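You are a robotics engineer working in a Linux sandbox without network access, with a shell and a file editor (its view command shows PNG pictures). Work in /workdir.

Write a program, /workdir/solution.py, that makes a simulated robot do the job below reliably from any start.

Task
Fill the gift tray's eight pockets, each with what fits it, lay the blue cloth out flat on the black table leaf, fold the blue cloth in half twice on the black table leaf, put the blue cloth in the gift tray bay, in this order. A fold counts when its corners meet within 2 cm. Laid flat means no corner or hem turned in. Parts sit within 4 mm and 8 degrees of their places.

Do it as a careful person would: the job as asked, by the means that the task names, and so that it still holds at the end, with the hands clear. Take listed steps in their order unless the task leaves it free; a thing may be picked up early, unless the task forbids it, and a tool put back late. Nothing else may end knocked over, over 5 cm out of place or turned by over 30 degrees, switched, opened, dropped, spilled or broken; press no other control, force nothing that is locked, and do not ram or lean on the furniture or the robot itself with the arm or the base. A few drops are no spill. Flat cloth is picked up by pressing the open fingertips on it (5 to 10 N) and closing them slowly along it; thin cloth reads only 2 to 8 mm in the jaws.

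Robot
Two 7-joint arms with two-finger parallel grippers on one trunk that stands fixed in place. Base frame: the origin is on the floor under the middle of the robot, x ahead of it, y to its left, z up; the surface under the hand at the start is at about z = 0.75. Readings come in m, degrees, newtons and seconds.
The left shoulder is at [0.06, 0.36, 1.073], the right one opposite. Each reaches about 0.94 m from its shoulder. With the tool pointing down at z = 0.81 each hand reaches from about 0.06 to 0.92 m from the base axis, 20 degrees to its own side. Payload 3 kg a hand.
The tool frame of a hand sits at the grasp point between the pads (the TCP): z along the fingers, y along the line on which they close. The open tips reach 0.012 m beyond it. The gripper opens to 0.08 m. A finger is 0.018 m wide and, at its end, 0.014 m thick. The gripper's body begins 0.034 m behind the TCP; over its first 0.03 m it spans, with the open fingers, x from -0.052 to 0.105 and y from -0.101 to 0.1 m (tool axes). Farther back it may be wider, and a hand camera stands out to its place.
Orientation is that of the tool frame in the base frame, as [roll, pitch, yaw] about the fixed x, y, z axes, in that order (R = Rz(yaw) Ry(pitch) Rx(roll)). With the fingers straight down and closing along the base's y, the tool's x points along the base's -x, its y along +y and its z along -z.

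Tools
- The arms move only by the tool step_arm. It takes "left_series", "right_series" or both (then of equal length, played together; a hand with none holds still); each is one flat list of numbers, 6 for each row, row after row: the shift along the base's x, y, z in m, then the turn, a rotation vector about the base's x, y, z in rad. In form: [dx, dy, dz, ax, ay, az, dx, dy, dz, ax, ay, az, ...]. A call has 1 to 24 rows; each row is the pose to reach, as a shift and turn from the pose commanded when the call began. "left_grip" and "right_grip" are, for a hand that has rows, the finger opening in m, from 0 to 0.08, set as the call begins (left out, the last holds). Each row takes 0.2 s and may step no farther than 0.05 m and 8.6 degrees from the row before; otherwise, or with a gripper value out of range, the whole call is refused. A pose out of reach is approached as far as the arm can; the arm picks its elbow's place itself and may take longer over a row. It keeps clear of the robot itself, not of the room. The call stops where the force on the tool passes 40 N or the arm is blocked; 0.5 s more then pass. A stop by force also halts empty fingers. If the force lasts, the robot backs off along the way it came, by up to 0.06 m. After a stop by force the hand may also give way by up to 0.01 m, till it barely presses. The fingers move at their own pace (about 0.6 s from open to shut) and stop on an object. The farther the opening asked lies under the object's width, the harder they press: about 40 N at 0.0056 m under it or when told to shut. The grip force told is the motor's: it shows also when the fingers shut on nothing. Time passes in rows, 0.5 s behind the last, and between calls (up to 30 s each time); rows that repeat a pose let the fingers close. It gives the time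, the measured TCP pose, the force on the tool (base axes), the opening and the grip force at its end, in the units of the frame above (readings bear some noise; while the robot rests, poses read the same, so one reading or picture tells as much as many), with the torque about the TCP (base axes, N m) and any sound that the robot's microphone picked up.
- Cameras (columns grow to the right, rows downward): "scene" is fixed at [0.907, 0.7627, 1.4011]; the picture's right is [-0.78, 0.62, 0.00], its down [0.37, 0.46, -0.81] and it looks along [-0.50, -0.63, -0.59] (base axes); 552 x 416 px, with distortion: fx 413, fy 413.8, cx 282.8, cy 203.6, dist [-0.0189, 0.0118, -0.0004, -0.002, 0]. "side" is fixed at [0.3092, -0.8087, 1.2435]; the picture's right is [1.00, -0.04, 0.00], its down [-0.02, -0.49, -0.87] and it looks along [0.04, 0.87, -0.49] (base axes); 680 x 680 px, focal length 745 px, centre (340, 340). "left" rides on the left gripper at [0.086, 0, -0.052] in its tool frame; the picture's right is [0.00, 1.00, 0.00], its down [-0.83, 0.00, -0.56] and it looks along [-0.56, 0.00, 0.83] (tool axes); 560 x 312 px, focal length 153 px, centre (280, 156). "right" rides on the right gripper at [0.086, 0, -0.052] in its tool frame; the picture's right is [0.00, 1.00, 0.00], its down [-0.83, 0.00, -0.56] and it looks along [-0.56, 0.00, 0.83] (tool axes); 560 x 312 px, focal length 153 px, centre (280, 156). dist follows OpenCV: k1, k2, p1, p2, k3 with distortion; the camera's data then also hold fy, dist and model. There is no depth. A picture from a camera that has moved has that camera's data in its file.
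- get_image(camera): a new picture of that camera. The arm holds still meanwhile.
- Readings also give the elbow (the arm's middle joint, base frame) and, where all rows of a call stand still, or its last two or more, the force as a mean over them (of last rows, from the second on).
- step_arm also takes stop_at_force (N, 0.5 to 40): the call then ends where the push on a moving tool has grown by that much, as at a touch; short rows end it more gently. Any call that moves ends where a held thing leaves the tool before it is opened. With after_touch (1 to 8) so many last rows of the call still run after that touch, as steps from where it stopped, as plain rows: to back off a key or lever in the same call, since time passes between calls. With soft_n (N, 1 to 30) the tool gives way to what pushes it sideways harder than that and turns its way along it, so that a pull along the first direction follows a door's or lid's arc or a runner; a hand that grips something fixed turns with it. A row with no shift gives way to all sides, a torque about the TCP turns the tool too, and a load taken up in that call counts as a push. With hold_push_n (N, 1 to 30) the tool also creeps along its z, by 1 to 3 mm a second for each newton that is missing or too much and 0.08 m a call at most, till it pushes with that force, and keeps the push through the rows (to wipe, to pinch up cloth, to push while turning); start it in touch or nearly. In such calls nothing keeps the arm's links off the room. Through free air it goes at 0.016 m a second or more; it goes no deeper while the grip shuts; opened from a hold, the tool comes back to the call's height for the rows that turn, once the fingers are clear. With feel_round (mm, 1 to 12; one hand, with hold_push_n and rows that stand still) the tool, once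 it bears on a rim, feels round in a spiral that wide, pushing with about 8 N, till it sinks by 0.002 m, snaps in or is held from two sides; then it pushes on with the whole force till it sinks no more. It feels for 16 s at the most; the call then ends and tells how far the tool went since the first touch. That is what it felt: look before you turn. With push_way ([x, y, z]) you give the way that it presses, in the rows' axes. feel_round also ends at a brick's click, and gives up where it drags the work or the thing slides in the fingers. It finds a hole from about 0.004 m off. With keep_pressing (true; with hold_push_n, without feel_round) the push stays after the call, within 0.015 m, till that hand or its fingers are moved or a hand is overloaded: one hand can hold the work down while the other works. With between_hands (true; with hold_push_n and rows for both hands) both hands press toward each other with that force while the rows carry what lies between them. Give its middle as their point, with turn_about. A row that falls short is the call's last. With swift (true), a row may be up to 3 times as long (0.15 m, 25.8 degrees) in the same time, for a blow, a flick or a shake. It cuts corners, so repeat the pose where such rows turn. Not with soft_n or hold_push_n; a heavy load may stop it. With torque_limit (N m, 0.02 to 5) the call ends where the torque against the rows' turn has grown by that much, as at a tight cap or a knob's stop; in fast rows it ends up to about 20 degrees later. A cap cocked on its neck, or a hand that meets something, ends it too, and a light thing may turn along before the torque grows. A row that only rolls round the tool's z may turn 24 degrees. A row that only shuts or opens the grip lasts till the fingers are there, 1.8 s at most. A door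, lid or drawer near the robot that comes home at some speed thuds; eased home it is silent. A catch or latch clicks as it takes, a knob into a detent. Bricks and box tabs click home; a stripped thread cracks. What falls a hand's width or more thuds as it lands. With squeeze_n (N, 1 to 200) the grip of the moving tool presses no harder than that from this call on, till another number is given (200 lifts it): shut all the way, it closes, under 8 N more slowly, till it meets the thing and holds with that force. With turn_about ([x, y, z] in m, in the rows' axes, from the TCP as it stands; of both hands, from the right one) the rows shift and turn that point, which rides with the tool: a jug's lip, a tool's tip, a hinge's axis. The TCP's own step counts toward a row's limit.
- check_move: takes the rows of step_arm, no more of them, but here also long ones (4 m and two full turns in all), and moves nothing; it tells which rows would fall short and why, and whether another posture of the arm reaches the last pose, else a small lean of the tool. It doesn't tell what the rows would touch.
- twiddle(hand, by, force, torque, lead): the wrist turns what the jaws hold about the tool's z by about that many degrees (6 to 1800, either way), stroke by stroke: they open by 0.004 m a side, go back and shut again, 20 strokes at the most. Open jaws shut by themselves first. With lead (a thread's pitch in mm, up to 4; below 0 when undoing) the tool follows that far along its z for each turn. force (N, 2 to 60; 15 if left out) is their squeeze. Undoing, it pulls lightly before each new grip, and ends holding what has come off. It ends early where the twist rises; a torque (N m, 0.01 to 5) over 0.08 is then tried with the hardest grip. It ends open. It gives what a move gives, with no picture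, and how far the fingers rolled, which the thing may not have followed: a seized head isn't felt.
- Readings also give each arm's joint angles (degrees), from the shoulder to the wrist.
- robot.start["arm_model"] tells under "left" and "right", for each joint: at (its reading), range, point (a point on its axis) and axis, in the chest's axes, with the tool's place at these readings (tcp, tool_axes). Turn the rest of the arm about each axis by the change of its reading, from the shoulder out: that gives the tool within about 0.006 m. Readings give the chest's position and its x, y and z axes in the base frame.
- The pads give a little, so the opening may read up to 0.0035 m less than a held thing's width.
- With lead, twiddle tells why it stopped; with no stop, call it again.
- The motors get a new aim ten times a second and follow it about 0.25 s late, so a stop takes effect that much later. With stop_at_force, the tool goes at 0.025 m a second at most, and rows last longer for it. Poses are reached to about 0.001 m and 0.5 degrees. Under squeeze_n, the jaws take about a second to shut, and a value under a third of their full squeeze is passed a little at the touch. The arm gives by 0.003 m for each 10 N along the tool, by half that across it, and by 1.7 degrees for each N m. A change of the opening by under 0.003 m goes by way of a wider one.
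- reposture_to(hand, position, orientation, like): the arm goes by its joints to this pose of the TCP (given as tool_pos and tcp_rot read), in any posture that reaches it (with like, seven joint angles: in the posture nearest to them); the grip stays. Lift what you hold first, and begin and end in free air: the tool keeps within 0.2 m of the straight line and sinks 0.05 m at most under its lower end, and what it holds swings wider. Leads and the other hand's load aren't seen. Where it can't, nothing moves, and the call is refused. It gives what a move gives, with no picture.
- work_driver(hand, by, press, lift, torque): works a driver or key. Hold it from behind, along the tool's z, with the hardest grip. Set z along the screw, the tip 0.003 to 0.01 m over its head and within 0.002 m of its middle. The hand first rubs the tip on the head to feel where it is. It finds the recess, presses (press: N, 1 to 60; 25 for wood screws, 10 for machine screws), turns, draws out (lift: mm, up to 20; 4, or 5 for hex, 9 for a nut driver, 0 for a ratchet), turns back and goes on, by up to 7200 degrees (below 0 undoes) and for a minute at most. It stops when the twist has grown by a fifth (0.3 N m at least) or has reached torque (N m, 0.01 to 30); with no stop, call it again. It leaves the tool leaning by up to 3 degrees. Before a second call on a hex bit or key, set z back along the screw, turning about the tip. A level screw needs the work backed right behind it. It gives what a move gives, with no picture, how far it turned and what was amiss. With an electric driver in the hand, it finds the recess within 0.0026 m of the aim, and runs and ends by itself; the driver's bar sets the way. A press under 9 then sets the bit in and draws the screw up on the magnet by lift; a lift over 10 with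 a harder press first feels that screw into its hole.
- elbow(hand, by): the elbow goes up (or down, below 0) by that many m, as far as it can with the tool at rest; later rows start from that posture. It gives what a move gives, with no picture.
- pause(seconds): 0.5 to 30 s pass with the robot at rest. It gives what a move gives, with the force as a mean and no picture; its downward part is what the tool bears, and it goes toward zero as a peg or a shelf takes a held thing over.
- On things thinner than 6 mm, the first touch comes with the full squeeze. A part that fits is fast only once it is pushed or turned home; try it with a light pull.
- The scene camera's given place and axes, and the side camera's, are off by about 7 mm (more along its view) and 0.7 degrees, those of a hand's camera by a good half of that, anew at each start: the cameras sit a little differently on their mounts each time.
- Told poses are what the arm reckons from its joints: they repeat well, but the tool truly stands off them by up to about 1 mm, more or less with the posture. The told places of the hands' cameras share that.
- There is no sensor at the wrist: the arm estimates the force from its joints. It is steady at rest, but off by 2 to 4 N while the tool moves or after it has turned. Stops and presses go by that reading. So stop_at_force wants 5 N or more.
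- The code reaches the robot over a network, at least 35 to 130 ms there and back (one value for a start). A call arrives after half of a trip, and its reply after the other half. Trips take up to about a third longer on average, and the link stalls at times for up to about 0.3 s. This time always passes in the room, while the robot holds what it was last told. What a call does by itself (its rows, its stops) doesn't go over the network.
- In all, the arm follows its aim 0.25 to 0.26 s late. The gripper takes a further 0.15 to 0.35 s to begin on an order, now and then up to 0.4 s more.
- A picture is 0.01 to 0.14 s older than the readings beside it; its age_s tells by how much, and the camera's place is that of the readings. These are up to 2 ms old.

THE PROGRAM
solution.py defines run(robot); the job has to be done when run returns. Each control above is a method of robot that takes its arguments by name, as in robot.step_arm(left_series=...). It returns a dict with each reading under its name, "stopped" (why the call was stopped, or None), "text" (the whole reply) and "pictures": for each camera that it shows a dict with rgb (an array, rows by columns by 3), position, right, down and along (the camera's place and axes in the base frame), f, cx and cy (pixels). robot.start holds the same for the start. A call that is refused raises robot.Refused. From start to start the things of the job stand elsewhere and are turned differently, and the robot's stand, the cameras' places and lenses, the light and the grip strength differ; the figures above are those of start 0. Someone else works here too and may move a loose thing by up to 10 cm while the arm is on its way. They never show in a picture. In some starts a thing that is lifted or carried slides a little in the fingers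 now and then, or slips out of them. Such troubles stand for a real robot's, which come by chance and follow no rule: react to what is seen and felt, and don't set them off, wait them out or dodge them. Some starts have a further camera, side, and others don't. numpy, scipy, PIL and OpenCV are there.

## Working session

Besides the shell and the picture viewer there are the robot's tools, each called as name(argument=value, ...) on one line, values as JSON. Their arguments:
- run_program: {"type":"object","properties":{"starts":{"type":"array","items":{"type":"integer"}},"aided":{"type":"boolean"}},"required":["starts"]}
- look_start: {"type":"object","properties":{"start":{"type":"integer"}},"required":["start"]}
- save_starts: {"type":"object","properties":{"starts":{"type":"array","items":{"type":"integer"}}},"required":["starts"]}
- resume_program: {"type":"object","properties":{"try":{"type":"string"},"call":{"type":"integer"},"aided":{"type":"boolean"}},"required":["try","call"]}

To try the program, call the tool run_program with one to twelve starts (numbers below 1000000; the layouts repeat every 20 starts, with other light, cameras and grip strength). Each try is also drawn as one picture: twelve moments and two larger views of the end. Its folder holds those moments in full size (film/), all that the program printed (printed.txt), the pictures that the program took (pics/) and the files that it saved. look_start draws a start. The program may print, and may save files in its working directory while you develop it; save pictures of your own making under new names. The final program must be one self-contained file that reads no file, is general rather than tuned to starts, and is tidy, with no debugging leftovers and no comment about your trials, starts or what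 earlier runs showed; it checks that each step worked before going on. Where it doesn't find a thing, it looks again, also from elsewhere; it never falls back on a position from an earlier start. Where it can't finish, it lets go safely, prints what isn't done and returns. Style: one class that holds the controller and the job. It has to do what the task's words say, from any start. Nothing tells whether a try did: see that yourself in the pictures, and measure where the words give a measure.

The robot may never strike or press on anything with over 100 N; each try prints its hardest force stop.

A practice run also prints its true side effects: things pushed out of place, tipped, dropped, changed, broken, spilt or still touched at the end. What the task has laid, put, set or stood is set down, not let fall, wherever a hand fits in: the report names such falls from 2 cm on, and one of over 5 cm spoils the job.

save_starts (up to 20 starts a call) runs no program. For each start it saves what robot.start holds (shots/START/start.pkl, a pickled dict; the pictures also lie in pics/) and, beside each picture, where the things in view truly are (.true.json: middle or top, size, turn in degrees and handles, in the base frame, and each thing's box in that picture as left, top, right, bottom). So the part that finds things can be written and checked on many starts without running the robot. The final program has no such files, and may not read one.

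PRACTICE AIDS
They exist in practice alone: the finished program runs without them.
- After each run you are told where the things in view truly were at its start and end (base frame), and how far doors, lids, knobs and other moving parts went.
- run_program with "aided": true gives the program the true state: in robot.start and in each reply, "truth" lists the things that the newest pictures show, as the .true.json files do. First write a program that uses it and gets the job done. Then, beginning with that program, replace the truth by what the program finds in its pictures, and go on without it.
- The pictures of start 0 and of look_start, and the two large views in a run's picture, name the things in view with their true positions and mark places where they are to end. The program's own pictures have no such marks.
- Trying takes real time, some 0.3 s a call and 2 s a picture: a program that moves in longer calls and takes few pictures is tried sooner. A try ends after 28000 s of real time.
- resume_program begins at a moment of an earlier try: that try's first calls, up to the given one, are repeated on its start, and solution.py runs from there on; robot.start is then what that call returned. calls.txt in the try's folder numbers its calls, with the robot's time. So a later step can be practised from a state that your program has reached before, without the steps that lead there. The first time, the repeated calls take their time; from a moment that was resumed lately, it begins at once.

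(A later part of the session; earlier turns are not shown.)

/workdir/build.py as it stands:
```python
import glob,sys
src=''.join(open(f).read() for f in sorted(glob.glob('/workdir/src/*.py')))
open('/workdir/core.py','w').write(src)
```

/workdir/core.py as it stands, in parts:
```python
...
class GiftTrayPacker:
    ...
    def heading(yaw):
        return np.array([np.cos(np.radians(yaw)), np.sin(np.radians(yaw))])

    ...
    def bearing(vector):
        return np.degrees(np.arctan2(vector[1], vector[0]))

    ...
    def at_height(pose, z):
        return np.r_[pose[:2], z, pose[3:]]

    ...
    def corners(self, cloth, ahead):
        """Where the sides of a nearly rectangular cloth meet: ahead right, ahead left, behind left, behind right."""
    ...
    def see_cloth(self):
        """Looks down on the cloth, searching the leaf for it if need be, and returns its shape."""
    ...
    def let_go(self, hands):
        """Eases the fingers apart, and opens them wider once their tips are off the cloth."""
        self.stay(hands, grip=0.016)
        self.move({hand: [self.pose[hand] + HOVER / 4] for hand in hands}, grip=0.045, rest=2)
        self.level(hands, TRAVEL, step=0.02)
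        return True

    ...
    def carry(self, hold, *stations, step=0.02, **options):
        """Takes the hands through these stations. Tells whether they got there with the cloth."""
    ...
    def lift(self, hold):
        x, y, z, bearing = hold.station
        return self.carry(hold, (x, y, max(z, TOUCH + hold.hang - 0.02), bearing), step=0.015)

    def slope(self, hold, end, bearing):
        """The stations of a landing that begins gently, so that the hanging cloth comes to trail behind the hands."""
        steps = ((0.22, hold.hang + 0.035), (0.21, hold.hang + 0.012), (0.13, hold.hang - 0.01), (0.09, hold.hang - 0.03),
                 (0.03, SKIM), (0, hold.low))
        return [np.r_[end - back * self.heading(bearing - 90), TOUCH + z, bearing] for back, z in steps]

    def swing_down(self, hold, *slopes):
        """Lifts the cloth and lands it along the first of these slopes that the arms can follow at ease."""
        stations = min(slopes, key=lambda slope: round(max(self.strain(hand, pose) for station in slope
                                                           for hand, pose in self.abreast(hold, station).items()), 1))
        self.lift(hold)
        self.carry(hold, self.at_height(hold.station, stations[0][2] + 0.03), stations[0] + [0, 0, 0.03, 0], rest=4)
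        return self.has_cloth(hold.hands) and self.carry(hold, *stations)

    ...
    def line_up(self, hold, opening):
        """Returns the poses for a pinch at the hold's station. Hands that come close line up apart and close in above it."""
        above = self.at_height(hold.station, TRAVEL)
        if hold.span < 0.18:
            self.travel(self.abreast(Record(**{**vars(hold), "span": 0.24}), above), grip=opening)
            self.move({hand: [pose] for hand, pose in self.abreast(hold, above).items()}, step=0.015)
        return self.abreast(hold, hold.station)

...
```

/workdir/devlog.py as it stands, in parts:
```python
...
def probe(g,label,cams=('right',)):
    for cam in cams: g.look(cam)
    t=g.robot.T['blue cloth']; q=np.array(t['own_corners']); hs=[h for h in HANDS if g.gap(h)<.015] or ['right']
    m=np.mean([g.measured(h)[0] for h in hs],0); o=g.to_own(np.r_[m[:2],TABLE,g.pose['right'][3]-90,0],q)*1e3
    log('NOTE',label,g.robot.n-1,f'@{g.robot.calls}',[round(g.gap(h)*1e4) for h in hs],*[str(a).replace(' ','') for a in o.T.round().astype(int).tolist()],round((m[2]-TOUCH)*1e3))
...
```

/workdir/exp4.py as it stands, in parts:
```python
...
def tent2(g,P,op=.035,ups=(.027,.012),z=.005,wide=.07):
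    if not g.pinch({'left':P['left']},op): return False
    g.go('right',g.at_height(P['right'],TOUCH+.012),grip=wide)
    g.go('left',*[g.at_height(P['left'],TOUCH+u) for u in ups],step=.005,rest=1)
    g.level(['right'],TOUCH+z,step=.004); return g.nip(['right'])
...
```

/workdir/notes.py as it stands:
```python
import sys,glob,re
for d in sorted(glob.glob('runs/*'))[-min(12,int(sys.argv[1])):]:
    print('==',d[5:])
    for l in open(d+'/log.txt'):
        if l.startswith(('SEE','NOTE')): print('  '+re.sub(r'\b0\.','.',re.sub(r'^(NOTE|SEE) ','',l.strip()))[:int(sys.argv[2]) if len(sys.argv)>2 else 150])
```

resume_program(try="098_start122", call=445, aided=true)

```text
start 122: the program ran to its end; ended at 880 s after 35 calls; force stops 0; side effects: none; picture: runs/104_start122/film.png
truly, at the start (base frame, m): gift tray middle [0.501, -0.394, 0.758], turned -176.0 degrees; cleaner bottle middle [0.571, 0.392, 0.763], turned 175.0 degrees; mini driver middle [0.433, 0.393, 0.758], turned 110.0 degrees; lens brush middle [0.416, 0.202, 0.759], turned 98.0 degrees; gel pot middle [0.563, 0.184, 0.761], turned 15.0 degrees; pad pot middle [0.623, 0.299, 0.76], turned -106.0 degrees; screw vial middle [0.623, 0.068, 0.763], turned 162.0 degrees; hook box middle [0.526, 0.094, 0.759], turned 95.0 degrees; wax cube middle [0.553, 0.301, 0.761], turned 93.0 degrees; blue cloth middle [0.475, -0.06, 0.765], its own corners [[0.442, 0.041, 0.751], [0.433, -0.061, 0.752], [0.502, -0.201, 0.751], [0.554, -0.002, 0.751]], 36% lying open; black table leaf top [0.518, 0.0, 0.75], turned -90.0 degrees; gift tray bay top [0.504, -0.452, 0.753], turned -176.0 degrees; box near end wall middle [0.746, 0.166, 0.806], turned to 3.0 degrees (shut 0.0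, open 90.0); corner tab middle [0.741, 0.119, 0.807], turned to 5.0 degrees (shut 0.0, open 90.0); box near end wall middle [0.745, 0.164, 0.803], turned to 0.0 degrees (shut 0.0, open 90.0); corner tab middle [0.741, 0.117, 0.804], turned to 0.0 degrees (shut 0.0, open 90.0)
truly, at the end (base frame, m): gift tray middle [0.502, -0.392, 0.758], turned -176.0 degrees; cleaner bottle middle [0.534, -0.315, 0.767], turned -176.0 degrees; mini driver middle [0.542, -0.353, 0.762], turned -177.0 degrees; lens brush middle [0.449, -0.359, 0.763], turned -176.0 degrees; gel pot middle [0.436, -0.317, 0.765], turned -85.0 degrees; pad pot middle [0.471, -0.279, 0.764], turned -113.0 degrees; screw vial middle [0.427, -0.276, 0.767], turned 155.0 degrees; hook box middle [0.558, -0.272, 0.763], turned -177.0 degrees; wax cube middle [0.513, -0.276, 0.765], turned 94.0 degrees; blue cloth middle [0.515, -0.05, 0.754], its own corners [[0.454, -0.106, 0.753], [0.458, -0.108, 0.756], [0.464, -0.112, 0.755], [0.453, -0.102, 0.752]], 27% lying open; black table leaf top [0.518, 0.0, 0.75], turned -90.0 degrees; gift tray bay top [0.506, -0.451, 0.753], turned -176.0 degrees; left temple arm middle [0.75, -0.159, 0.779], turned to -0.0 degrees (shut 85.0, open 0.0); corner tab middle [0.741, 0.119, 0.807], turned to 5.0 degrees (shut 0.0, open 90.0); corner tab middle [0.741, 0.117, 0.804], turned to 0.0 degrees (shut 0.0, open 90.0); box near end wall middle [0.745, 0.164, 0.803], turned to 0.0 degrees (shut 0.0, open 90.0)
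truly, parts that move: box near end wall turns from 0 (shut) to 90 (open) degrees: 3 at the start, 3 to 3 on the way, 3 at the end; corner tab turns from 0 (shut) to 90 (open) degrees: 5 at the start, 0 to 5 on the way, 5 at the end; box near end wall turns from 0 (shut) to 90 (open) degrees: 0 at the start, 0 to 0 on the way, 0 at the end; corner tab turns from 0 (shut) to 90 (open) degrees: 0 at the start, 0 to 0 on the way, 0 at the end; box near end wall turns from 0 (shut) to 90 (open) degrees: 3 at the start, 0 to 3 on the way, 0 at the end; left temple arm turns from 85 (shut) to 0 (open) degrees: -0 at the start, -0 to -0 on the way, -0 at the end; right temple arm turns from 88 (shut) to 0 (open) degrees: 0 at the start, 0 to 0 on the way, 0 at the end
```

```bash
cd /workdir && python3 notes.py 2 200 | head -20
```

```text
== 103_start122
  098_start122 f4(g)
  0 STRIP @4 .52 .51 [127,252] .98 z9 s [-58,-61,-62,-59] t [123,122,-123,-122] z [1,4,1,1]
  fold_again
  pinched 1 [23, 26] [-111,-110,112,112] [0,-2,-2,0]
  hang 2 @19 [23, 26] [-5,-7,10,2] [-54,-54,-59,-53] [36,40,41,37] 149
  landed 3 @23 [26, 26] [-108,-108,-94,-108] [-57,-59,-64,-54] [1,4,3,1] 7
  5 SQUARE @35 .27 a165 [128,133] .97 z24 s [-4,2,8,-5] t [2,-2,-6,6] z [2,5,4,1] MAX 17
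== 104_start122
  098_start122 f4(g,ups=(.018,),z=.008)
  0 STRIP @4 .52 .51 [127,252] .98 z9 s [-58,-61,-62,-59] t [123,123,-123,-122] z [1,4,1,1]
  fold_again
  pinched 1 [23, 26] [-110,-110,111,110] [3,1,-1,1]
  hang 2 @19 [23, 26] [-2,-6,13,5] [-54,-51,-60,-54] [37,41,42,38] 149
  landed 3 @23 [26, 26] [-110,-109,-98,-109] [-56,-57,-61,-50] [2,4,4,1] 8
  5 SQUARE @35 .27 a165 [129,132] .97 z23 s [-3,1,7,-4] t [1,-1,-5,5] z [3,6,5,2] MAX 15
```

```bash
cd /workdir && cat >> exp4.py <<'EOF'
def f5(g,steps=((.06,.06),(.04,.045),(.02,.035),(0,.025)),rel=lambda g,h:g.let_go(HANDS),**k):
    strip=g.see_cloth(); corners=g.corners(strip,-45); bearing=g.bearing(corners[0]-corners[3])+90
    middle=corners[::3].mean(0)+.06*g.heading(bearing)
    h=Record(hands=HANDS,span=.102,lean=-16,hang=.11,low=.008,station=np.r_[middle,TOUCH,bearing])
    assert tent2(g,g.line_up(h,.04),**{'ups':(.018,),'z':.008,**k})
    end=np.array([max(g.spot[0]+.06,STAND+.27),g.spot[1]-.05])
    g.swing_down(h,g.slope(h,end,90)[:4]); probe(g,'s')
    for back,z in steps: g.carry(h,np.r_[end-[back,0],TOUCH+z,90]); probe(g,'s')
    rel(g,h); h.span=.24; g.carry(h,g.at_height(h.station,TRAVEL)); return g.see_cloth()
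EOF
cat > tmp/queue.txt <<'EOF'
098_start122 f5(g)
EOF
```

```text
(no output)
```

resume_program(try="098_start122", call=445, aided=true)

```text
start 122: the program ran to its end; ended at 878 s after 38 calls; force stops 0; side effects: none; picture: runs/105_start122/film.png
truly, at the start (base frame, m): gift tray middle [0.501, -0.394, 0.758], turned -176.0 degrees; cleaner bottle middle [0.571, 0.392, 0.763], turned 175.0 degrees; mini driver middle [0.433, 0.393, 0.758], turned 110.0 degrees; lens brush middle [0.416, 0.202, 0.759], turned 98.0 degrees; gel pot middle [0.563, 0.184, 0.761], turned 15.0 degrees; pad pot middle [0.623, 0.299, 0.76], turned -106.0 degrees; screw vial middle [0.623, 0.068, 0.763], turned 162.0 degrees; hook box middle [0.526, 0.094, 0.759], turned 95.0 degrees; wax cube middle [0.553, 0.301, 0.761], turned 93.0 degrees; blue cloth middle [0.475, -0.06, 0.765], its own corners [[0.442, 0.041, 0.751], [0.433, -0.061, 0.752], [0.502, -0.201, 0.751], [0.554, -0.002, 0.751]], 36% lying open; black table leaf top [0.518, 0.0, 0.75], turned -90.0 degrees; gift tray bay top [0.504, -0.452, 0.753], turned -176.0 degrees; box near end wall middle [0.746, 0.166, 0.806], turned to 3.0 degrees (shut 0.0, open 90.0); corner tab middle [0.741, 0.119, 0.807], turned to 5.0 degrees (shut 0.0, open 90.0); box near end wall middle [0.745, 0.164, 0.803], turned to 0.0 degrees (shut 0.0, open 90.0); corner tab middle [0.741, 0.117, 0.804], turned to 0.0 degrees (shut 0.0, open 90.0)
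truly, at the end (base frame, m): gift tray middle [0.502, -0.392, 0.758], turned -176.0 degrees; cleaner bottle middle [0.534, -0.315, 0.767], turned -176.0 degrees; mini driver middle [0.542, -0.353, 0.762], turned -177.0 degrees; lens brush middle [0.449, -0.359, 0.763], turned -176.0 degrees; gel pot middle [0.436, -0.317, 0.765], turned -85.0 degrees; pad pot middle [0.471, -0.279, 0.764], turned -113.0 degrees; screw vial middle [0.427, -0.276, 0.767], turned 155.0 degrees; hook box middle [0.558, -0.272, 0.763], turned -177.0 degrees; wax cube middle [0.513, -0.276, 0.765], turned 94.0 degrees; blue cloth middle [0.516, -0.049, 0.754], its own corners [[0.454, -0.105, 0.751], [0.455, -0.107, 0.754], [0.468, -0.111, 0.754], [0.455, -0.099, 0.751]], 26% lying open; black table leaf top [0.518, 0.0, 0.75], turned -90.0 degrees; gift tray bay top [0.506, -0.451, 0.753], turned -176.0 degrees; left temple arm middle [0.75, -0.159, 0.779], turned to -0.0 degrees (shut 85.0, open 0.0); corner tab middle [0.741, 0.119, 0.807], turned to 5.0 degrees (shut 0.0, open 90.0); corner tab middle [0.741, 0.117, 0.804], turned to 0.0 degrees (shut 0.0, open 90.0); box near end wall middle [0.745, 0.164, 0.803], turned to 0.0 degrees (shut 0.0, open 90.0)
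truly, parts that move: box near end wall turns from 0 (shut) to 90 (open) degrees: 3 at the start, 3 to 3 on the way, 3 at the end; corner tab turns from 0 (shut) to 90 (open) degrees: 5 at the start, 0 to 5 on the way, 5 at the end; box near end wall turns from 0 (shut) to 90 (open) degrees: 0 at the start, 0 to 0 on the way, 0 at the end; corner tab turns from 0 (shut) to 90 (open) degrees: 0 at the start, 0 to 0 on the way, 0 at the end; box near end wall turns from 0 (shut) to 90 (open) degrees: 3 at the start, 0 to 3 on the way, 0 at the end; left temple arm turns from 85 (shut) to 0 (open) degrees: -0 at the start, -0 to -0 on the way, -0 at the end; right temple arm turns from 88 (shut) to 0 (open) degrees: 0 at the start, 0 to 0 on the way, 0 at the end
```

```bash
cd /workdir && python3 notes.py 1 200 | head -20; cat src/f_parts.py
```

```text
== 105_start122
  098_start122 f5(g)
  0 STRIP @4 .52 .51 [127,252] .98 z9 s [-58,-61,-62,-59] t [123,123,-123,-122] z [1,4,1,1]
  s 1 @20 [23, 26] [-64,-63,-49,-63] [-56,-59,-61,-50] [1,3,6,1] 79
  s 2 @22 [23, 26] [-83,-82,-68,-82] [-57,-60,-63,-51] [1,4,4,1] 59
  s 3 @24 [23, 26] [-92,-92,-78,-91] [-57,-60,-63,-51] [1,4,4,1] 44
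  s 4 @26 [23, 26] [-101,-100,-87,-100] [-55,-57,-61,-49] [1,4,4,1] 34
  s 5 @28 [23, 26] [-105,-104,-91,-104] [-55,-58,-61,-49] [1,4,4,1] 24
  7 SQUARE @38 .26 a164 [129,130] .98 z16 s [-4,-3,10,-3] t [1,-1,-5,7] z [1,4,4,1] MAX 18
    # ------------------------------------------------------------------ the parts

    def seat(self, name, turn=0.0):
        """The pose of the part's body in its pocket, turned by that much against the tray."""
        part = PARTS[name]
        spot = part.pocket - self.heading(turn) * (part.nose or (0,))[0] / 2
        return np.r_[self.to_base(self.tray, np.r_[spot, TRAY_FLOOR]), self.tray[3] + turn, 0]

    def holding_pose(self, hand, name, pose, grip):
        """Where the hand is when it holds the part, lying at that pose, by its top."""
        z = pose[2] + PARTS[name].body[2] - GRIP_DEPTH + self.heading(abs(grip.lean)) @ (TIP, 0.005)
        return self.hand_pose(hand, np.r_[pose[:2], z], pose[3] + grip.turn, grip.lean)

    def grip_strain(self, hand, name, pose, grip):
        held = self.holding_pose(hand, name, pose, grip)
        return max(self.strain(hand, held), self.strain(hand, held + HOVER))

    def clutter(self, name, pose, view):
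        """The spots round a part where the fingers would meet the cloth or another part."""
        spots = self.grid(pose[:2], (0.14, 0.14), 0.002)
        colours = [CLOTH_COLOUR] + [part.colour for other, part in PARTS.items() if other != name]
        chart = self.chart(view, np.max([self.likeness(view, colour) for colour in colours], 0), spots, TABLE + 0.015)
        return spots[(chart > 0.6) & (self.outside(spots, pose, PARTS[name].body, pose[3]) > 0.002)]

    def grips(self, hand, name, pose, clutter):
        """The ways in which that hand can pick the part up, each with a cost."""
        part = PARTS[name]
        for turn, lean in product(range(0, 360, 180 if part.nose else 90 if part.turns else 15), LEANS):
            grip = Record(hand=hand, turn=turn, lean=lean, width=part.body[1 - turn // 90 % 2])
            strain = self.grip_strain(hand, name, pose, grip)
            if strain < 1:
                yaw = pose[3] + turn
                crowd = np.clip(0.004 - self.outside(clutter, pose, (0.018, grip.width + 0.042), yaw), 0, 0.008).sum()
                palm = self.to_base(np.r_[pose[:3], yaw, 0], self.box((-0.06, 0.03), (-0.1, 0.1), (0,)))
                beyond = max(0, palm[:, 0].max() - self.leaf[0] - LEAF[0] / 2 - 0.03)
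                grip.cost = 4 * strain + abs(lean) / 10 + 20 * crowd + 60 * beyond + abs(self.wrap(yaw, 20) - 20) / 400
                grip.cost += sum(0.2 + 0.6 * (abs(self.wrap(tried[3] - yaw)) < 40) + 0.3 * (tried[4] == lean)
                                 for by, tried in self.failed[name] if by == hand)
                yield grip

    def seats(self, name, grip):
        """The turns against the tray with which the right hand can set the part in, each after its cost."""
        part = PARTS[name]
        for jaws, half in product(part.jaws, (0, 180)):
            turn = (jaws + half - grip.turn) % 360
            strain = self.grip_strain("right", name, self.seat(name, turn), grip)
            if strain < 1 and grip.lean >= -8 and (not part.turns or turn % (360 // part.turns) == 0):
                yield 4 * strain + 0.3 * (jaws != part.jaws[0]) + 2 * bool(part.nose and turn), turn

    def plan_grip(self, name, pose, clutter):
        """The best grip: one that takes the part to its pocket, or one that first moves it to a better spot."""
        least = min((cost + abs(lean) / 10 for turn, lean in product(range(0, 360, 90), LEANS)
                     for cost, _ in self.seats(name, Record(turn=turn, lean=lean))), default=0)
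        plans = []
        for hand in HANDS:
            for grip in self.grips(hand, name, pose, clutter):
                ways = [(least + 1.2, None)] + (list(self.seats(name, grip)) if hand == "right" else [])
                plans += [Record(**{**vars(grip), "cost": grip.cost + cost, "seat": turn}) for cost, turn in ways]
        direct = [plan for plan in plans if plan.seat is not None and self.moved.count(name) > 1]
        return min(direct or plans, key=lambda plan: plan.cost, default=None)

    def inspect(self, name, hand, yaw):
        """Looks down on where the part was seen. Returns its pose and the view, or None."""
        self.make_room(hand)
        for _ in range(3):
            self.travel({hand: self.lookout(hand, self.seen[name], 0.18, yaw)}, grip=0.08, rest=1)
            view = self.look(hand)
            pose, score = self.spot_part(name, view, self.seen[name][:2], (0.3, 0.3))
            if score < 0.5:
                break
            moved = np.linalg.norm(pose[:2] - self.seen[name][:2])
            self.seen[name] = pose
            if moved < 0.03:
                pose = self.point_nose(name, self.fit_part(name, [view], pose)[0], view)
                return pose, view
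        del self.seen[name]
        return None

    def pick(self, name):
        """Picks the part up. Returns the grip, or None if the hand is still empty."""
        grip, view = self.plan_grip(name, self.seen[name], np.zeros((0, 2))), None
        for _ in range(2):
            if grip and (view is None or view.hand != grip.hand):
                found = self.inspect(name, grip.hand, np.clip(self.wrap(self.seen[name][3] + grip.turn), -45, 90))
                if not found:
                    return None
                pose, view = found
                if grip.hand == "left" and not self.mount["left"].any():
                    self.calibrate_left(name, pose)
                    pose = self.fit_part(name, [view], pose, reaches=(7, 4, 2))[0]
                grip = self.plan_grip(name, pose, self.clutter(name, pose, view))
        if not grip:
            self.push_into_reach(self.seen.pop(name))
            return None
        grip.spot = self.free_spot(grip.hand) if grip.seat is None or name in self.moved else None
        above = self.holding_pose(grip.hand, name, pose, grip) + HOVER
        if view.hand == grip.hand and self.travel({grip.hand: above}, grip=grip.width + 0.014, rest=1):
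            pose = self.measure(name, pose, [view, self.look(grip.hand)])
            if pose is not None and self.close_on(name, pose, grip):
                return grip
        self.failed[name].append((grip.hand, above))
        if len(self.failed[name]) % 2 == 0:
            del self.seen[name]
        return None

    def push_into_reach(self, pose):
        """Pushes a part ahead that lies too close under a shoulder to be gripped."""
        hand = "left" if pose[1] > 0 else "right"
        if np.linalg.norm(pose[:2] - self.shoulder(hand)[:2]) < 0.3:
            behind = np.r_[pose[:2] - [0.035, 0], TOUCH + 0.005, 0, 35]
            self.make_room(hand)
            self.travel({hand: behind + [0.1, 0, 0.06, 0, 0]}, grip=0.012)
            self.go(hand, behind + HOVER, behind, behind + [0.09, 0, 0, 0, 0], step=0.02, stop_at_force=12)

    def measure(self, name, pose, views):
        """The part's exact pose from a view from above and a slanting one; None if they disagree."""
        on_leaf, share = self.fit_part(name, views, self.at_height(pose, TABLE + 0.001))
        if share < 0.7:
            seeds = [pose, np.r_[self.spot_part(name, views[1], pose[:2], (0.14, 0.14))[0][:3], pose[3:]]]
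            raised, better = self.fit_part(name, views, pose, (0.01, 0.01, 0.03, 10, 15), seeds=seeds, reaches=(6, 4, 3, 2))
            if better > 0.6 and TABLE + 0.002 < raised[2] < TABLE + 0.035:
                return raised
        return self.at_height(on_leaf, TABLE) if share > 0.55 else None

    def close_on(self, name, pose, grip):
        """Goes down on the part, shuts the fingers, notes how it lies between them, and lifts."""
        hand, held = grip.hand, self.holding_pose(grip.hand, name, pose, grip)
        held[3] = self.wrap(held[3], self.pose[hand][3])
        if self.lower(hand, held + HOVER / 3) and self.lower(hand, held, step=0.005, stop_at_force=9):
            self.go(hand, grip=0, squeeze_n=200)
            grip.pose, grip.tool = pose, np.r_[self.measured(hand)[0], self.pose[hand][3:]]
            grip.sight = self.sight(name, grip, self.look(hand))
            if grip.sight is not None and abs(grip.sight) < 0.007:
                return self.go(hand, held + HOVER / 2, step=0.007) or self.go(hand, held + HOVER)
            self.go(hand, grip=grip.width + 0.014)
        self.go(hand, self.at_height(self.pose[hand], TRAVEL))
        return False

    def carried(self, grip):
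        """The pose of the held part if it has not slid."""
        now = np.r_[self.measured(grip.hand)[0], self.pose[grip.hand][3:]]
        return np.r_[self.to_base(now, self.to_own(grip.tool, grip.pose[:3]) * [1, 0, 1]), now[3] - grip.turn, 0]

    def sight(self, name, grip, view):
        """How far the held part seems shifted from where it should be; None if it is gone."""
        if abs(self.gap(grip.hand) + 0.0015 - grip.width) > 0.003:
            return None
        expected = self.carried(grip)
        beyond = self.to_base(self.pose[grip.hand], self.box((0.012, 0.06), (-0.03, 0.03), (-0.004, 0.02)))
        pose, share = self.fit_part(name, [view], expected, (0.005, 0.005, 0, 0, 0), hidden=[beyond], reaches=(7, 4, 2.5))
        return (pose - expected)[:2] @ self.heading(self.pose[grip.hand][3]) if share > 0.4 else None

    def holds(self, name, grip, view):
        """Whether the part is still in the fingers the way it was gripped."""
        sight = self.sight(name, grip, view)
        return sight is not None and abs(sight - grip.sight) < 0.0011 * max(2, self.moved.count(name) + 1)

    def free_spot(self, hand):
        """A bare spot on the leaf that both hands reach."""
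        self.make_room(hand)
        self.travel({hand: self.lookout(hand, (self.leaf[0], 0.12), 0.3)})
        view, spots = self.look(hand), self.grid((self.leaf[0], 0.1), (0.4, 0.8), 0.004)
        bare = (self.chart(view, self.bare(view), spots, TABLE) > 0.5) & (self.outside(spots, self.leaf, LEAF) < -0.01)
        room = 0.004 * ndimage.distance_transform_edt(bare & (self.outside(spots, self.tray, TRAY, self.tray[3]) > 0))
        far = np.max([np.linalg.norm(spots - self.shoulder(h)[:2], axis=2) for h in HANDS], 0)
        score = np.minimum(room, 0.075) - 0.05 * far - np.maximum(far - 0.73, 0)
        return spots.reshape(-1, 2)[score.argmax()]

    def set_down(self, name, grip):
        """Sets the held part back, or on its new spot, turned so that the right hand can pack it from there."""
        hand, pose = grip.hand, grip.pose
        if grip.spot is not None:
            poses = [np.r_[grip.spot, TABLE, self.tray[3] + turn, 0] for turn in (0, 180, 90, 270)]
            pose = min(poses, key=lambda at: round(self.grip_strain(hand, name, at, grip), 1))
        held = self.holding_pose(hand, name, pose, grip)
        self.travel({hand: held + HOVER / 2})
        self.go(hand, held - HOVER / 40, step=0.004, stop_at_force=6)
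        self.go(hand, grip=grip.width + 0.014)
        self.go(hand, self.at_height(self.pose[hand], TRAVEL))
        self.seen[name] = pose
        self.moved.append(name)

    def insert(self, name, grip):
        """Carries the held part to its pocket and sets it in. Tells whether it did."""
        hand = grip.hand
        for _ in range(3):
            held = self.holding_pose(hand, name, self.seat(name, grip.seat), grip)
            if not self.travel({hand: held + HOVER}, rest=1):
                return False
            view = self.look(hand)
            if not self.holds(name, grip, view):
                return False
            pose, share = self.fit_tray([view], self.tray, self.solids(name, self.carried(grip)), reaches=(4, 2))
            if share > 0.65:
                self.tray = pose
                break
            self.find_tray()
        else:
            return False
        goal = self.holding_pose(hand, name, self.seat(name, grip.seat), grip)
        goal[3] = self.wrap(goal[3], held[3])
        goal[:2] -= self.carried(grip)[:2] - self.measured(hand)[0][:2]
        if not self.sink(name, goal):
            return False
        self.go(hand, grip=grip.width + 0.0035)
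        self.go(hand, self.pose[hand] + HOVER / 2, held + HOVER, rest=1)
        return True

    def sink(self, name, goal):
        """Lowers the held part into its pocket, feeling round for it if the part lands on the rim.
        A part that has slid down in the fingers stops early, yet well below where it stops on the rim."""
        hand, over = "right", goal[2] + FOAM_TOP - TRAY_FLOOR + 0.003
        tips = self.heading(abs(goal[4])) @ (TIP, 0.009) + 0.0012
        lowest = max(goal[2], TABLE + tips + (FOAM_TOP if PARTS[name].nose else TRAY_RIM))
        home, stops = max(lowest + 0.0012, goal[2] + (0.0025 if PARTS[name].nose else 0.004)), {}
        for shift in ((0, 0), (2, 0), (-2, 0), (0, 1.5), (0, -1.5), (4, 0), (-4, 0), (2, 1.5), (-2, -1.5), None):
            if shift is None:
                shift, home = min(stops, key=stops.get), max(stops.values()) - 0.005
            if not self.settle(hand, np.r_[self.to_base(goal, np.r_[shift, 0] / 1000)[:2], over, goal[3:]]) or self.empty(hand):
                return False
            for _ in range(2):
                self.lower(hand, self.at_height(self.pose[hand], lowest), step=0.002, stop_at_force=6)
                stops[shift] = self.measured(hand)[0][2]
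                if stops[shift] < lowest + 0.0012:
                    break
            if stops[shift] < home:
                return True
            self.go(hand, self.at_height(self.pose[hand], over))
        return False

    def seated(self, name, view):
        """Whether the view from above shows the part in its pocket."""
        part = PARTS[name]
        for turn in (0, 180) if part.nose else (0,):
            seat = self.seat(name, turn)
            pose, share = self.fit_part(name, [view], seat, (0.005, 0.005, 0, 5, 0), FOAM_TOP - TRAY_FLOOR, reaches=(2,))
            patch, z = self.grid(seat[:2], (0.016, 0.016), 0.002), seat[2] + part.body[2]
            colour = self.likeness(view, np.add(part.colour, ((-8, 8), (-0.04, 0), (0, 0))))
            if name in ("hook box", "screw vial"):
                colour = self.likeness(view, ((90, 375), (0, 0.45), (1.2, 2)))
            around = ndimage.distance_transform_edt(1 - self.shade(view, self.solids(name, pose)))
            spill = self.likeness(view, part.colour)[(around > 1) & (around < 6)].sum() * (name != "screw vial")
            if (share > 0.6 and self.chart(view, colour, patch, z).mean() > 0.3 and spill < 20
                    and np.linalg.norm((pose - seat)[:2]) < 0.0035 and abs(pose[3] - seat[3]) < 6
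                    and self.point_nose(name, seat, view)[3] == seat[3]):
                return True
        return False

    def check_pockets(self, names):
        """Looks down on the foam and notes which of these parts sit in their pockets."""
        self.make_room("right")
        doubted = set(names)
        self.packed |= doubted
        for aside in (0, 0.025, -0.025):
            spot = self.to_base(self.tray, (0, np.mean(FOAM_Y), 0)) + [-0.03, aside, 0]
            self.travel({"right": self.lookout("right", spot, 0.175)}, grip=0.08, rest=1)
            view = self.look("right")
            pose = self.spot_tray(view, self.tray)
            if pose is None or self.fit_tray([view], pose, reaches=(2,))[1] < 0.55:
                self.find_tray()
                continue
            self.tray = pose
            doubted = {name for name in doubted if not self.seated(name, view)}
            if not doubted:
                break
        self.packed -= doubted

    def pack(self, name):
        """One try at bringing the part nearer to its pocket or into it."""
        grip = self.pick(name)
        if not grip:
            return
        del self.seen[name]
        if grip.seat is not None and (self.insert(name, grip) or self.empty(grip.hand)):
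            self.check_pockets([name])
        elif not self.empty(grip.hand):
            self.set_down(name, grip)

    def fill_pockets(self):
        """Packs each part that is not in its pocket, till one look at the tray shows them all there."""
        surveys = 0
        for _ in range(3):
            for name, _ in product(PARTS, range(8)):
                if name not in self.packed and name not in self.seen:
                    self.survey(surveys)
                    surveys += 1
                if name not in self.packed and name in self.seen:
                    self.pack(name)
            self.check_pockets(PARTS)
            self.seen = {}
            if len(self.packed) == len(PARTS):
                return
        raise RuntimeError("no pocket holds the " + " or the ".join(name for name in PARTS if name not in self.packed))
```

```bash
cd /workdir && cat >> exp4.py <<'EOF'
def hold2(g,**k):
    strip=g.see_cloth(); corners=g.corners(strip,-45); bearing=g.bearing(corners[0]-corners[3])+90
    middle=corners[::3].mean(0)+.06*g.heading(bearing)
    h=Record(hands=HANDS,span=.102,lean=-16,hang=.11,low=.008,station=np.r_[middle,TOUCH,bearing])
    assert tent2(g,g.line_up(h,.04),**{'ups':(.018,),'z':.008,**k}); g.lift(h); return h
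S0=((.22,.145),(.21,.122),(.13,.1),(.09,.08),(.03,.02),(0,.012))
def lands(g,h,label,steps=S0,tilt=0,way=0,step=.02):
    end=np.array([max(g.spot[0]+.06,STAND+.27),g.spot[1]]); ab=g.abreast
    st=[np.r_[end-b*g.heading(way),TOUCH+z,90] for b,z in steps]
    g.carry(h,g.at_height(h.station,TOUCH+.16),g.at_height(st[0],TOUCH+.16),rest=4)
    def ab2(hh,s):
        P=ab(hh,s); t=tilt*np.clip((s[2]-TOUCH-.012)/.04,0,1)
        for k in P: P[k][2]+=t/2*SIDE[k]
        return P
    g.abreast=ab2; g.carry(h,*st,step=step); g.abreast=ab; probe(g,label)
EOF
cat > tmp/queue.txt <<'EOF'
098_start122 h=hold2(g); lands(g,h,'base'); lands(g,h,'Rhigh',tilt=-.025); lands(g,h,'Lhigh',tilt=.025); lands(g,h,'way30',way=30); lands(g,h,'way-30',way=-30); lands(g,h,'fast',((.2,.14),(.16,.12),(0,.012)),step=.049); lands(g,h,'slow',((.22,.125),(.22,.112),(.12,.095),(.04,.06),(0,.012)),step=.01); lands(g,h,'steep',((.16,.14),(.14,.12),(.11,.1),(.03,.012),(0,.012)),step=.03); lands(g,h,'base')
EOF
```

```text
(no output)
```

resume_program(try="098_start122", call=445, aided=true)

```text
start 122: the program ran to its end; ended at 934 s after 45 calls; force stops 0; side effects: kit cloth is still touched; picture: runs/106_start122/film.png
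truly, at the start (base frame, m): gift tray middle [0.501, -0.394, 0.758], turned -176.0 degrees; cleaner bottle middle [0.571, 0.392, 0.763], turned 175.0 degrees; mini driver middle [0.433, 0.393, 0.758], turned 110.0 degrees; lens brush middle [0.416, 0.202, 0.759], turned 98.0 degrees; gel pot middle [0.563, 0.184, 0.761], turned 15.0 degrees; pad pot middle [0.623, 0.299, 0.76], turned -106.0 degrees; screw vial middle [0.623, 0.068, 0.763], turned 162.0 degrees; hook box middle [0.526, 0.094, 0.759], turned 95.0 degrees; wax cube middle [0.553, 0.301, 0.761], turned 93.0 degrees; blue cloth middle [0.475, -0.06, 0.765], its own corners [[0.442, 0.041, 0.751], [0.433, -0.061, 0.752], [0.502, -0.201, 0.751], [0.554, -0.002, 0.751]], 36% lying open; black table leaf top [0.518, 0.0, 0.75], turned -90.0 degrees; gift tray bay top [0.504, -0.452, 0.753], turned -176.0 degrees; box near end wall middle [0.746, 0.166, 0.806], turned to 3.0 degrees (shut 0.0, open 90.0); corner tab middle [0.741, 0.119, 0.807], turned to 5.0 degrees (shut 0.0, open 90.0); box near end wall middle [0.745, 0.164, 0.803], turned to 0.0 degrees (shut 0.0, open 90.0); corner tab middle [0.741, 0.117, 0.804], turned to 0.0 degrees (shut 0.0, open 90.0)
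truly, at the end (base frame, m): gift tray middle [0.502, -0.392, 0.758], turned -176.0 degrees; cleaner bottle middle [0.534, -0.315, 0.767], turned -176.0 degrees; mini driver middle [0.542, -0.353, 0.762], turned -177.0 degrees; lens brush middle [0.449, -0.359, 0.763], turned -176.0 degrees; gel pot middle [0.436, -0.317, 0.765], turned -85.0 degrees; pad pot middle [0.471, -0.279, 0.764], turned -113.0 degrees; screw vial middle [0.427, -0.276, 0.767], turned 155.0 degrees; hook box middle [0.558, -0.272, 0.763], turned -177.0 degrees; wax cube middle [0.513, -0.276, 0.765], turned 94.0 degrees; blue cloth middle [0.516, 0.001, 0.756], its own corners [[0.453, -0.05, 0.751], [0.453, -0.051, 0.755], [0.476, -0.063, 0.751], [0.457, -0.053, 0.752]], 23% lying open; black table leaf top [0.518, 0.0, 0.75], turned -90.0 degrees; gift tray bay top [0.506, -0.451, 0.753], turned -176.0 degrees; corner tab middle [0.741, 0.117, 0.804], turned to 0.0 degrees (shut 0.0, open 90.0); corner tab middle [0.741, 0.119, 0.807], turned to 5.0 degrees (shut 0.0, open 90.0); left temple arm middle [0.75, -0.159, 0.779], turned to -0.0 degrees (shut 85.0, open 0.0); box near end wall middle [0.746, 0.166, 0.806], turned to 3.0 degrees (shut 0.0, open 90.0)
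truly, parts that move: box near end wall turns from 0 (shut) to 90 (open) degrees: 3 at the start, 3 to 3 on the way, 3 at the end; corner tab turns from 0 (shut) to 90 (open) degrees: 5 at the start, 0 to 5 on the way, 5 at the end; box near end wall turns from 0 (shut) to 90 (open) degrees: 0 at the start, 0 to 0 on the way, 0 at the end; corner tab turns from 0 (shut) to 90 (open) degrees: 0 at the start, 0 to 0 on the way, 0 at the end; box near end wall turns from 0 (shut) to 90 (open) degrees: 3 at the start, 3 to 3 on the way, 3 at the end; left temple arm turns from 85 (shut) to 0 (open) degrees: -0 at the start, -0 to -0 on the way, -0 at the end
```

```bash
cd /workdir && python3 notes.py 1 120 | head -20; cat tmp/seat3.py; cat off.py
```

```text
== 106_start122
  098_start122 h=hold2(g); lands(g,h,'base'); lands(g,h,'Rhigh',tilt=-.025); lands(g,h,'Lhigh',tilt=.025); lands(g,h,'way3
  0 STRIP @4 .52 .51 [127,252] .98 z9 s [-58,-61,-62,-59] t [123,123,-123,-122] z [1,4,1,1]
  base 1 @20 [23, 26] [-109,-109,-96,-108] [-55,-57,-61,-50] [1,4,4,1] 11
  Rhigh 2 @23 [23, 26] [-110,-109,-96,-105] [-55,-54,-64,-55] [3,5,5,2] 11
  Lhigh 3 @26 [26, 26] [-110,-108,-96,-110] [-54,-56,-59,-49] [2,5,4,2] 11
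  way30 4 @29 [26, 26] [-109,-108,-81,-106] [-54,-53,-68,-53] [2,4,1,1] 11
  way-30 5 @32 [26, 26] [-107,-106,-83,-105] [-52,-54,-55,-45] [1,4,1,1] 11
  fast 6 @35 [26, 26] [-108,-108,-84,-105] [-53,-53,-58,-50] [1,3,1,1] 11
  slow 7 @39 [26, 26] [-108,-106,-84,-105] [-51,-52,-59,-49] [1,4,1,1] 11
  steep 8 @42 [26, 30] [-108,-108,-83,-101] [-49,-50,-53,-41] [1,3,1,1] 12
  base 9 @45 [26, 30] [-106,-106,-83,-102] [-50,-51,-63,-53] [1,5,1,2] 11
import sys,re; sys.path.insert(0,'/workdir')
from off import *
import collections
rows=[]
for d in sorted(glob.glob('runs/0[5-9]*')):
    try: L=open(d+'/log.txt').read().split('\n')
    except: continue
    cache=None
    for l in L:
        m=re.match(r' *seated \((.*), v(\d+)\) -> (\w)',l)
        if not m: continue
        name,i=m[1],int(m[2])
        if cache!=i: g,v=restore(d[5:],i); cache=i; p=g.spot_tray(v,g.tray); g.tray=g.tray if p is None else p
        if name not in v.T: continue
        part=PARTS[name]; tp=tpose(v.T[name]); 
        turn=min((0,180) if part.nose else (0,),key=lambda t:np.linalg.norm((g.seat(name,t)-tp)[:2]))
        seat=g.seat(name,turn); ok=np.linalg.norm((seat-tp)[:3])<.004
        pose,share=g.fit_part(name,[v],seat,(0.005,0.005,0,5,0),FOAM_TOP-TRAY_FLOOR,reaches=(2,))
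        inside=np.zeros(v.rgb.shape[:2],np.uint8); cv2.fillConvexPoly(inside,cv2.convexHull(g.project(v,g.solids(name,pose)[0]).round().astype(np.int32)),1)
        D=ndimage.distance_transform_edt(1-inside); ring=(D>3)&(D<8)
        col=g.likeness(v,part.colour)
        rival=max(g.fit_part(name,[v],np.r_[seat[:2],TABLE+FOAM_TOP,seat[3]+t,0],(.01,.01,0,10,0),reaches=(6,4,2))[1] for t in ((30,60,90,120,150) if part.turns else (0,))) if name in('hook box','screw vial') else 0
        rows.append((name,ok,g.seated(name,v),round(share,2),round(col[inside>0].mean(),2),round(col[ring].mean(),3),round(rival,2),d[5:],i,((tp-seat)[:3]*1e3).round().tolist()))
pickle.dump(rows,open('tmp/seat3.pkl','wb'))
for n in PARTS:
    R=np.array([r[3:7] for r in rows if r[0]==n and r[1]]); print(n,len(R),sum(not r[2] for r in rows if r[0]==n and r[1]),*[np.percentile(R[:,k],[0,5,50,95,100]).round(2).tolist() for k in range(4)])
for r in rows:
    if not r[1]: print(*r)
import build
from tools_a import *
from core import *
np.set_printoptions(precision=4,suppress=True,linewidth=200)
class Fake:
    def pause(s,**k): return s.last
    def get_image(s,camera): return {'pictures':{camera:s.pic}}
def make(run):
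    f=Fake(); f.last=load(run,0)[3]; return GiftTrayPacker(f)
def view(g,run,i):
    n,p,T,l=load(run,i); g.robot.pic=p; g.reading=l; v=g.look(n); v.T=T; v.raw=p['rgb']; return v
def tpose(t):
    n=t['name']; p=np.r_[t['centre'][:2],t['foot_top_z'][0],t['yaw'],0]
    if n in PARTS and PARTS[n].nose: p[:2]-=GiftTrayPacker.heading(p[3])*PARTS[n].nose[0]/2
    return p
def err(n,p,t):
    d=p-tpose(t); k=1 if n not in PARTS or PARTS[n].nose else PARTS[n].turns
    return np.r_[d[:3]*1000,GiftTrayPacker.wrap(d[3],0,360/k) if k else 0].round(1)
def restore(run,i):
    run=glob.glob(f'runs/{run}*')[0][5:]; g=make(run); st=pickle.load(open(f'runs/{run}/p{i:03d}.pkl','rb'))['state']; vars(g).update(st); return g,view(g,run,i)
def crop(v,u,w=140,h=140,k=3): return cv2.resize(cv2.getRectSubPix(v.raw,(w,h),tuple(map(float,u))),None,fx=k,fy=k,interpolation=cv2.INTER_CUBIC)
```

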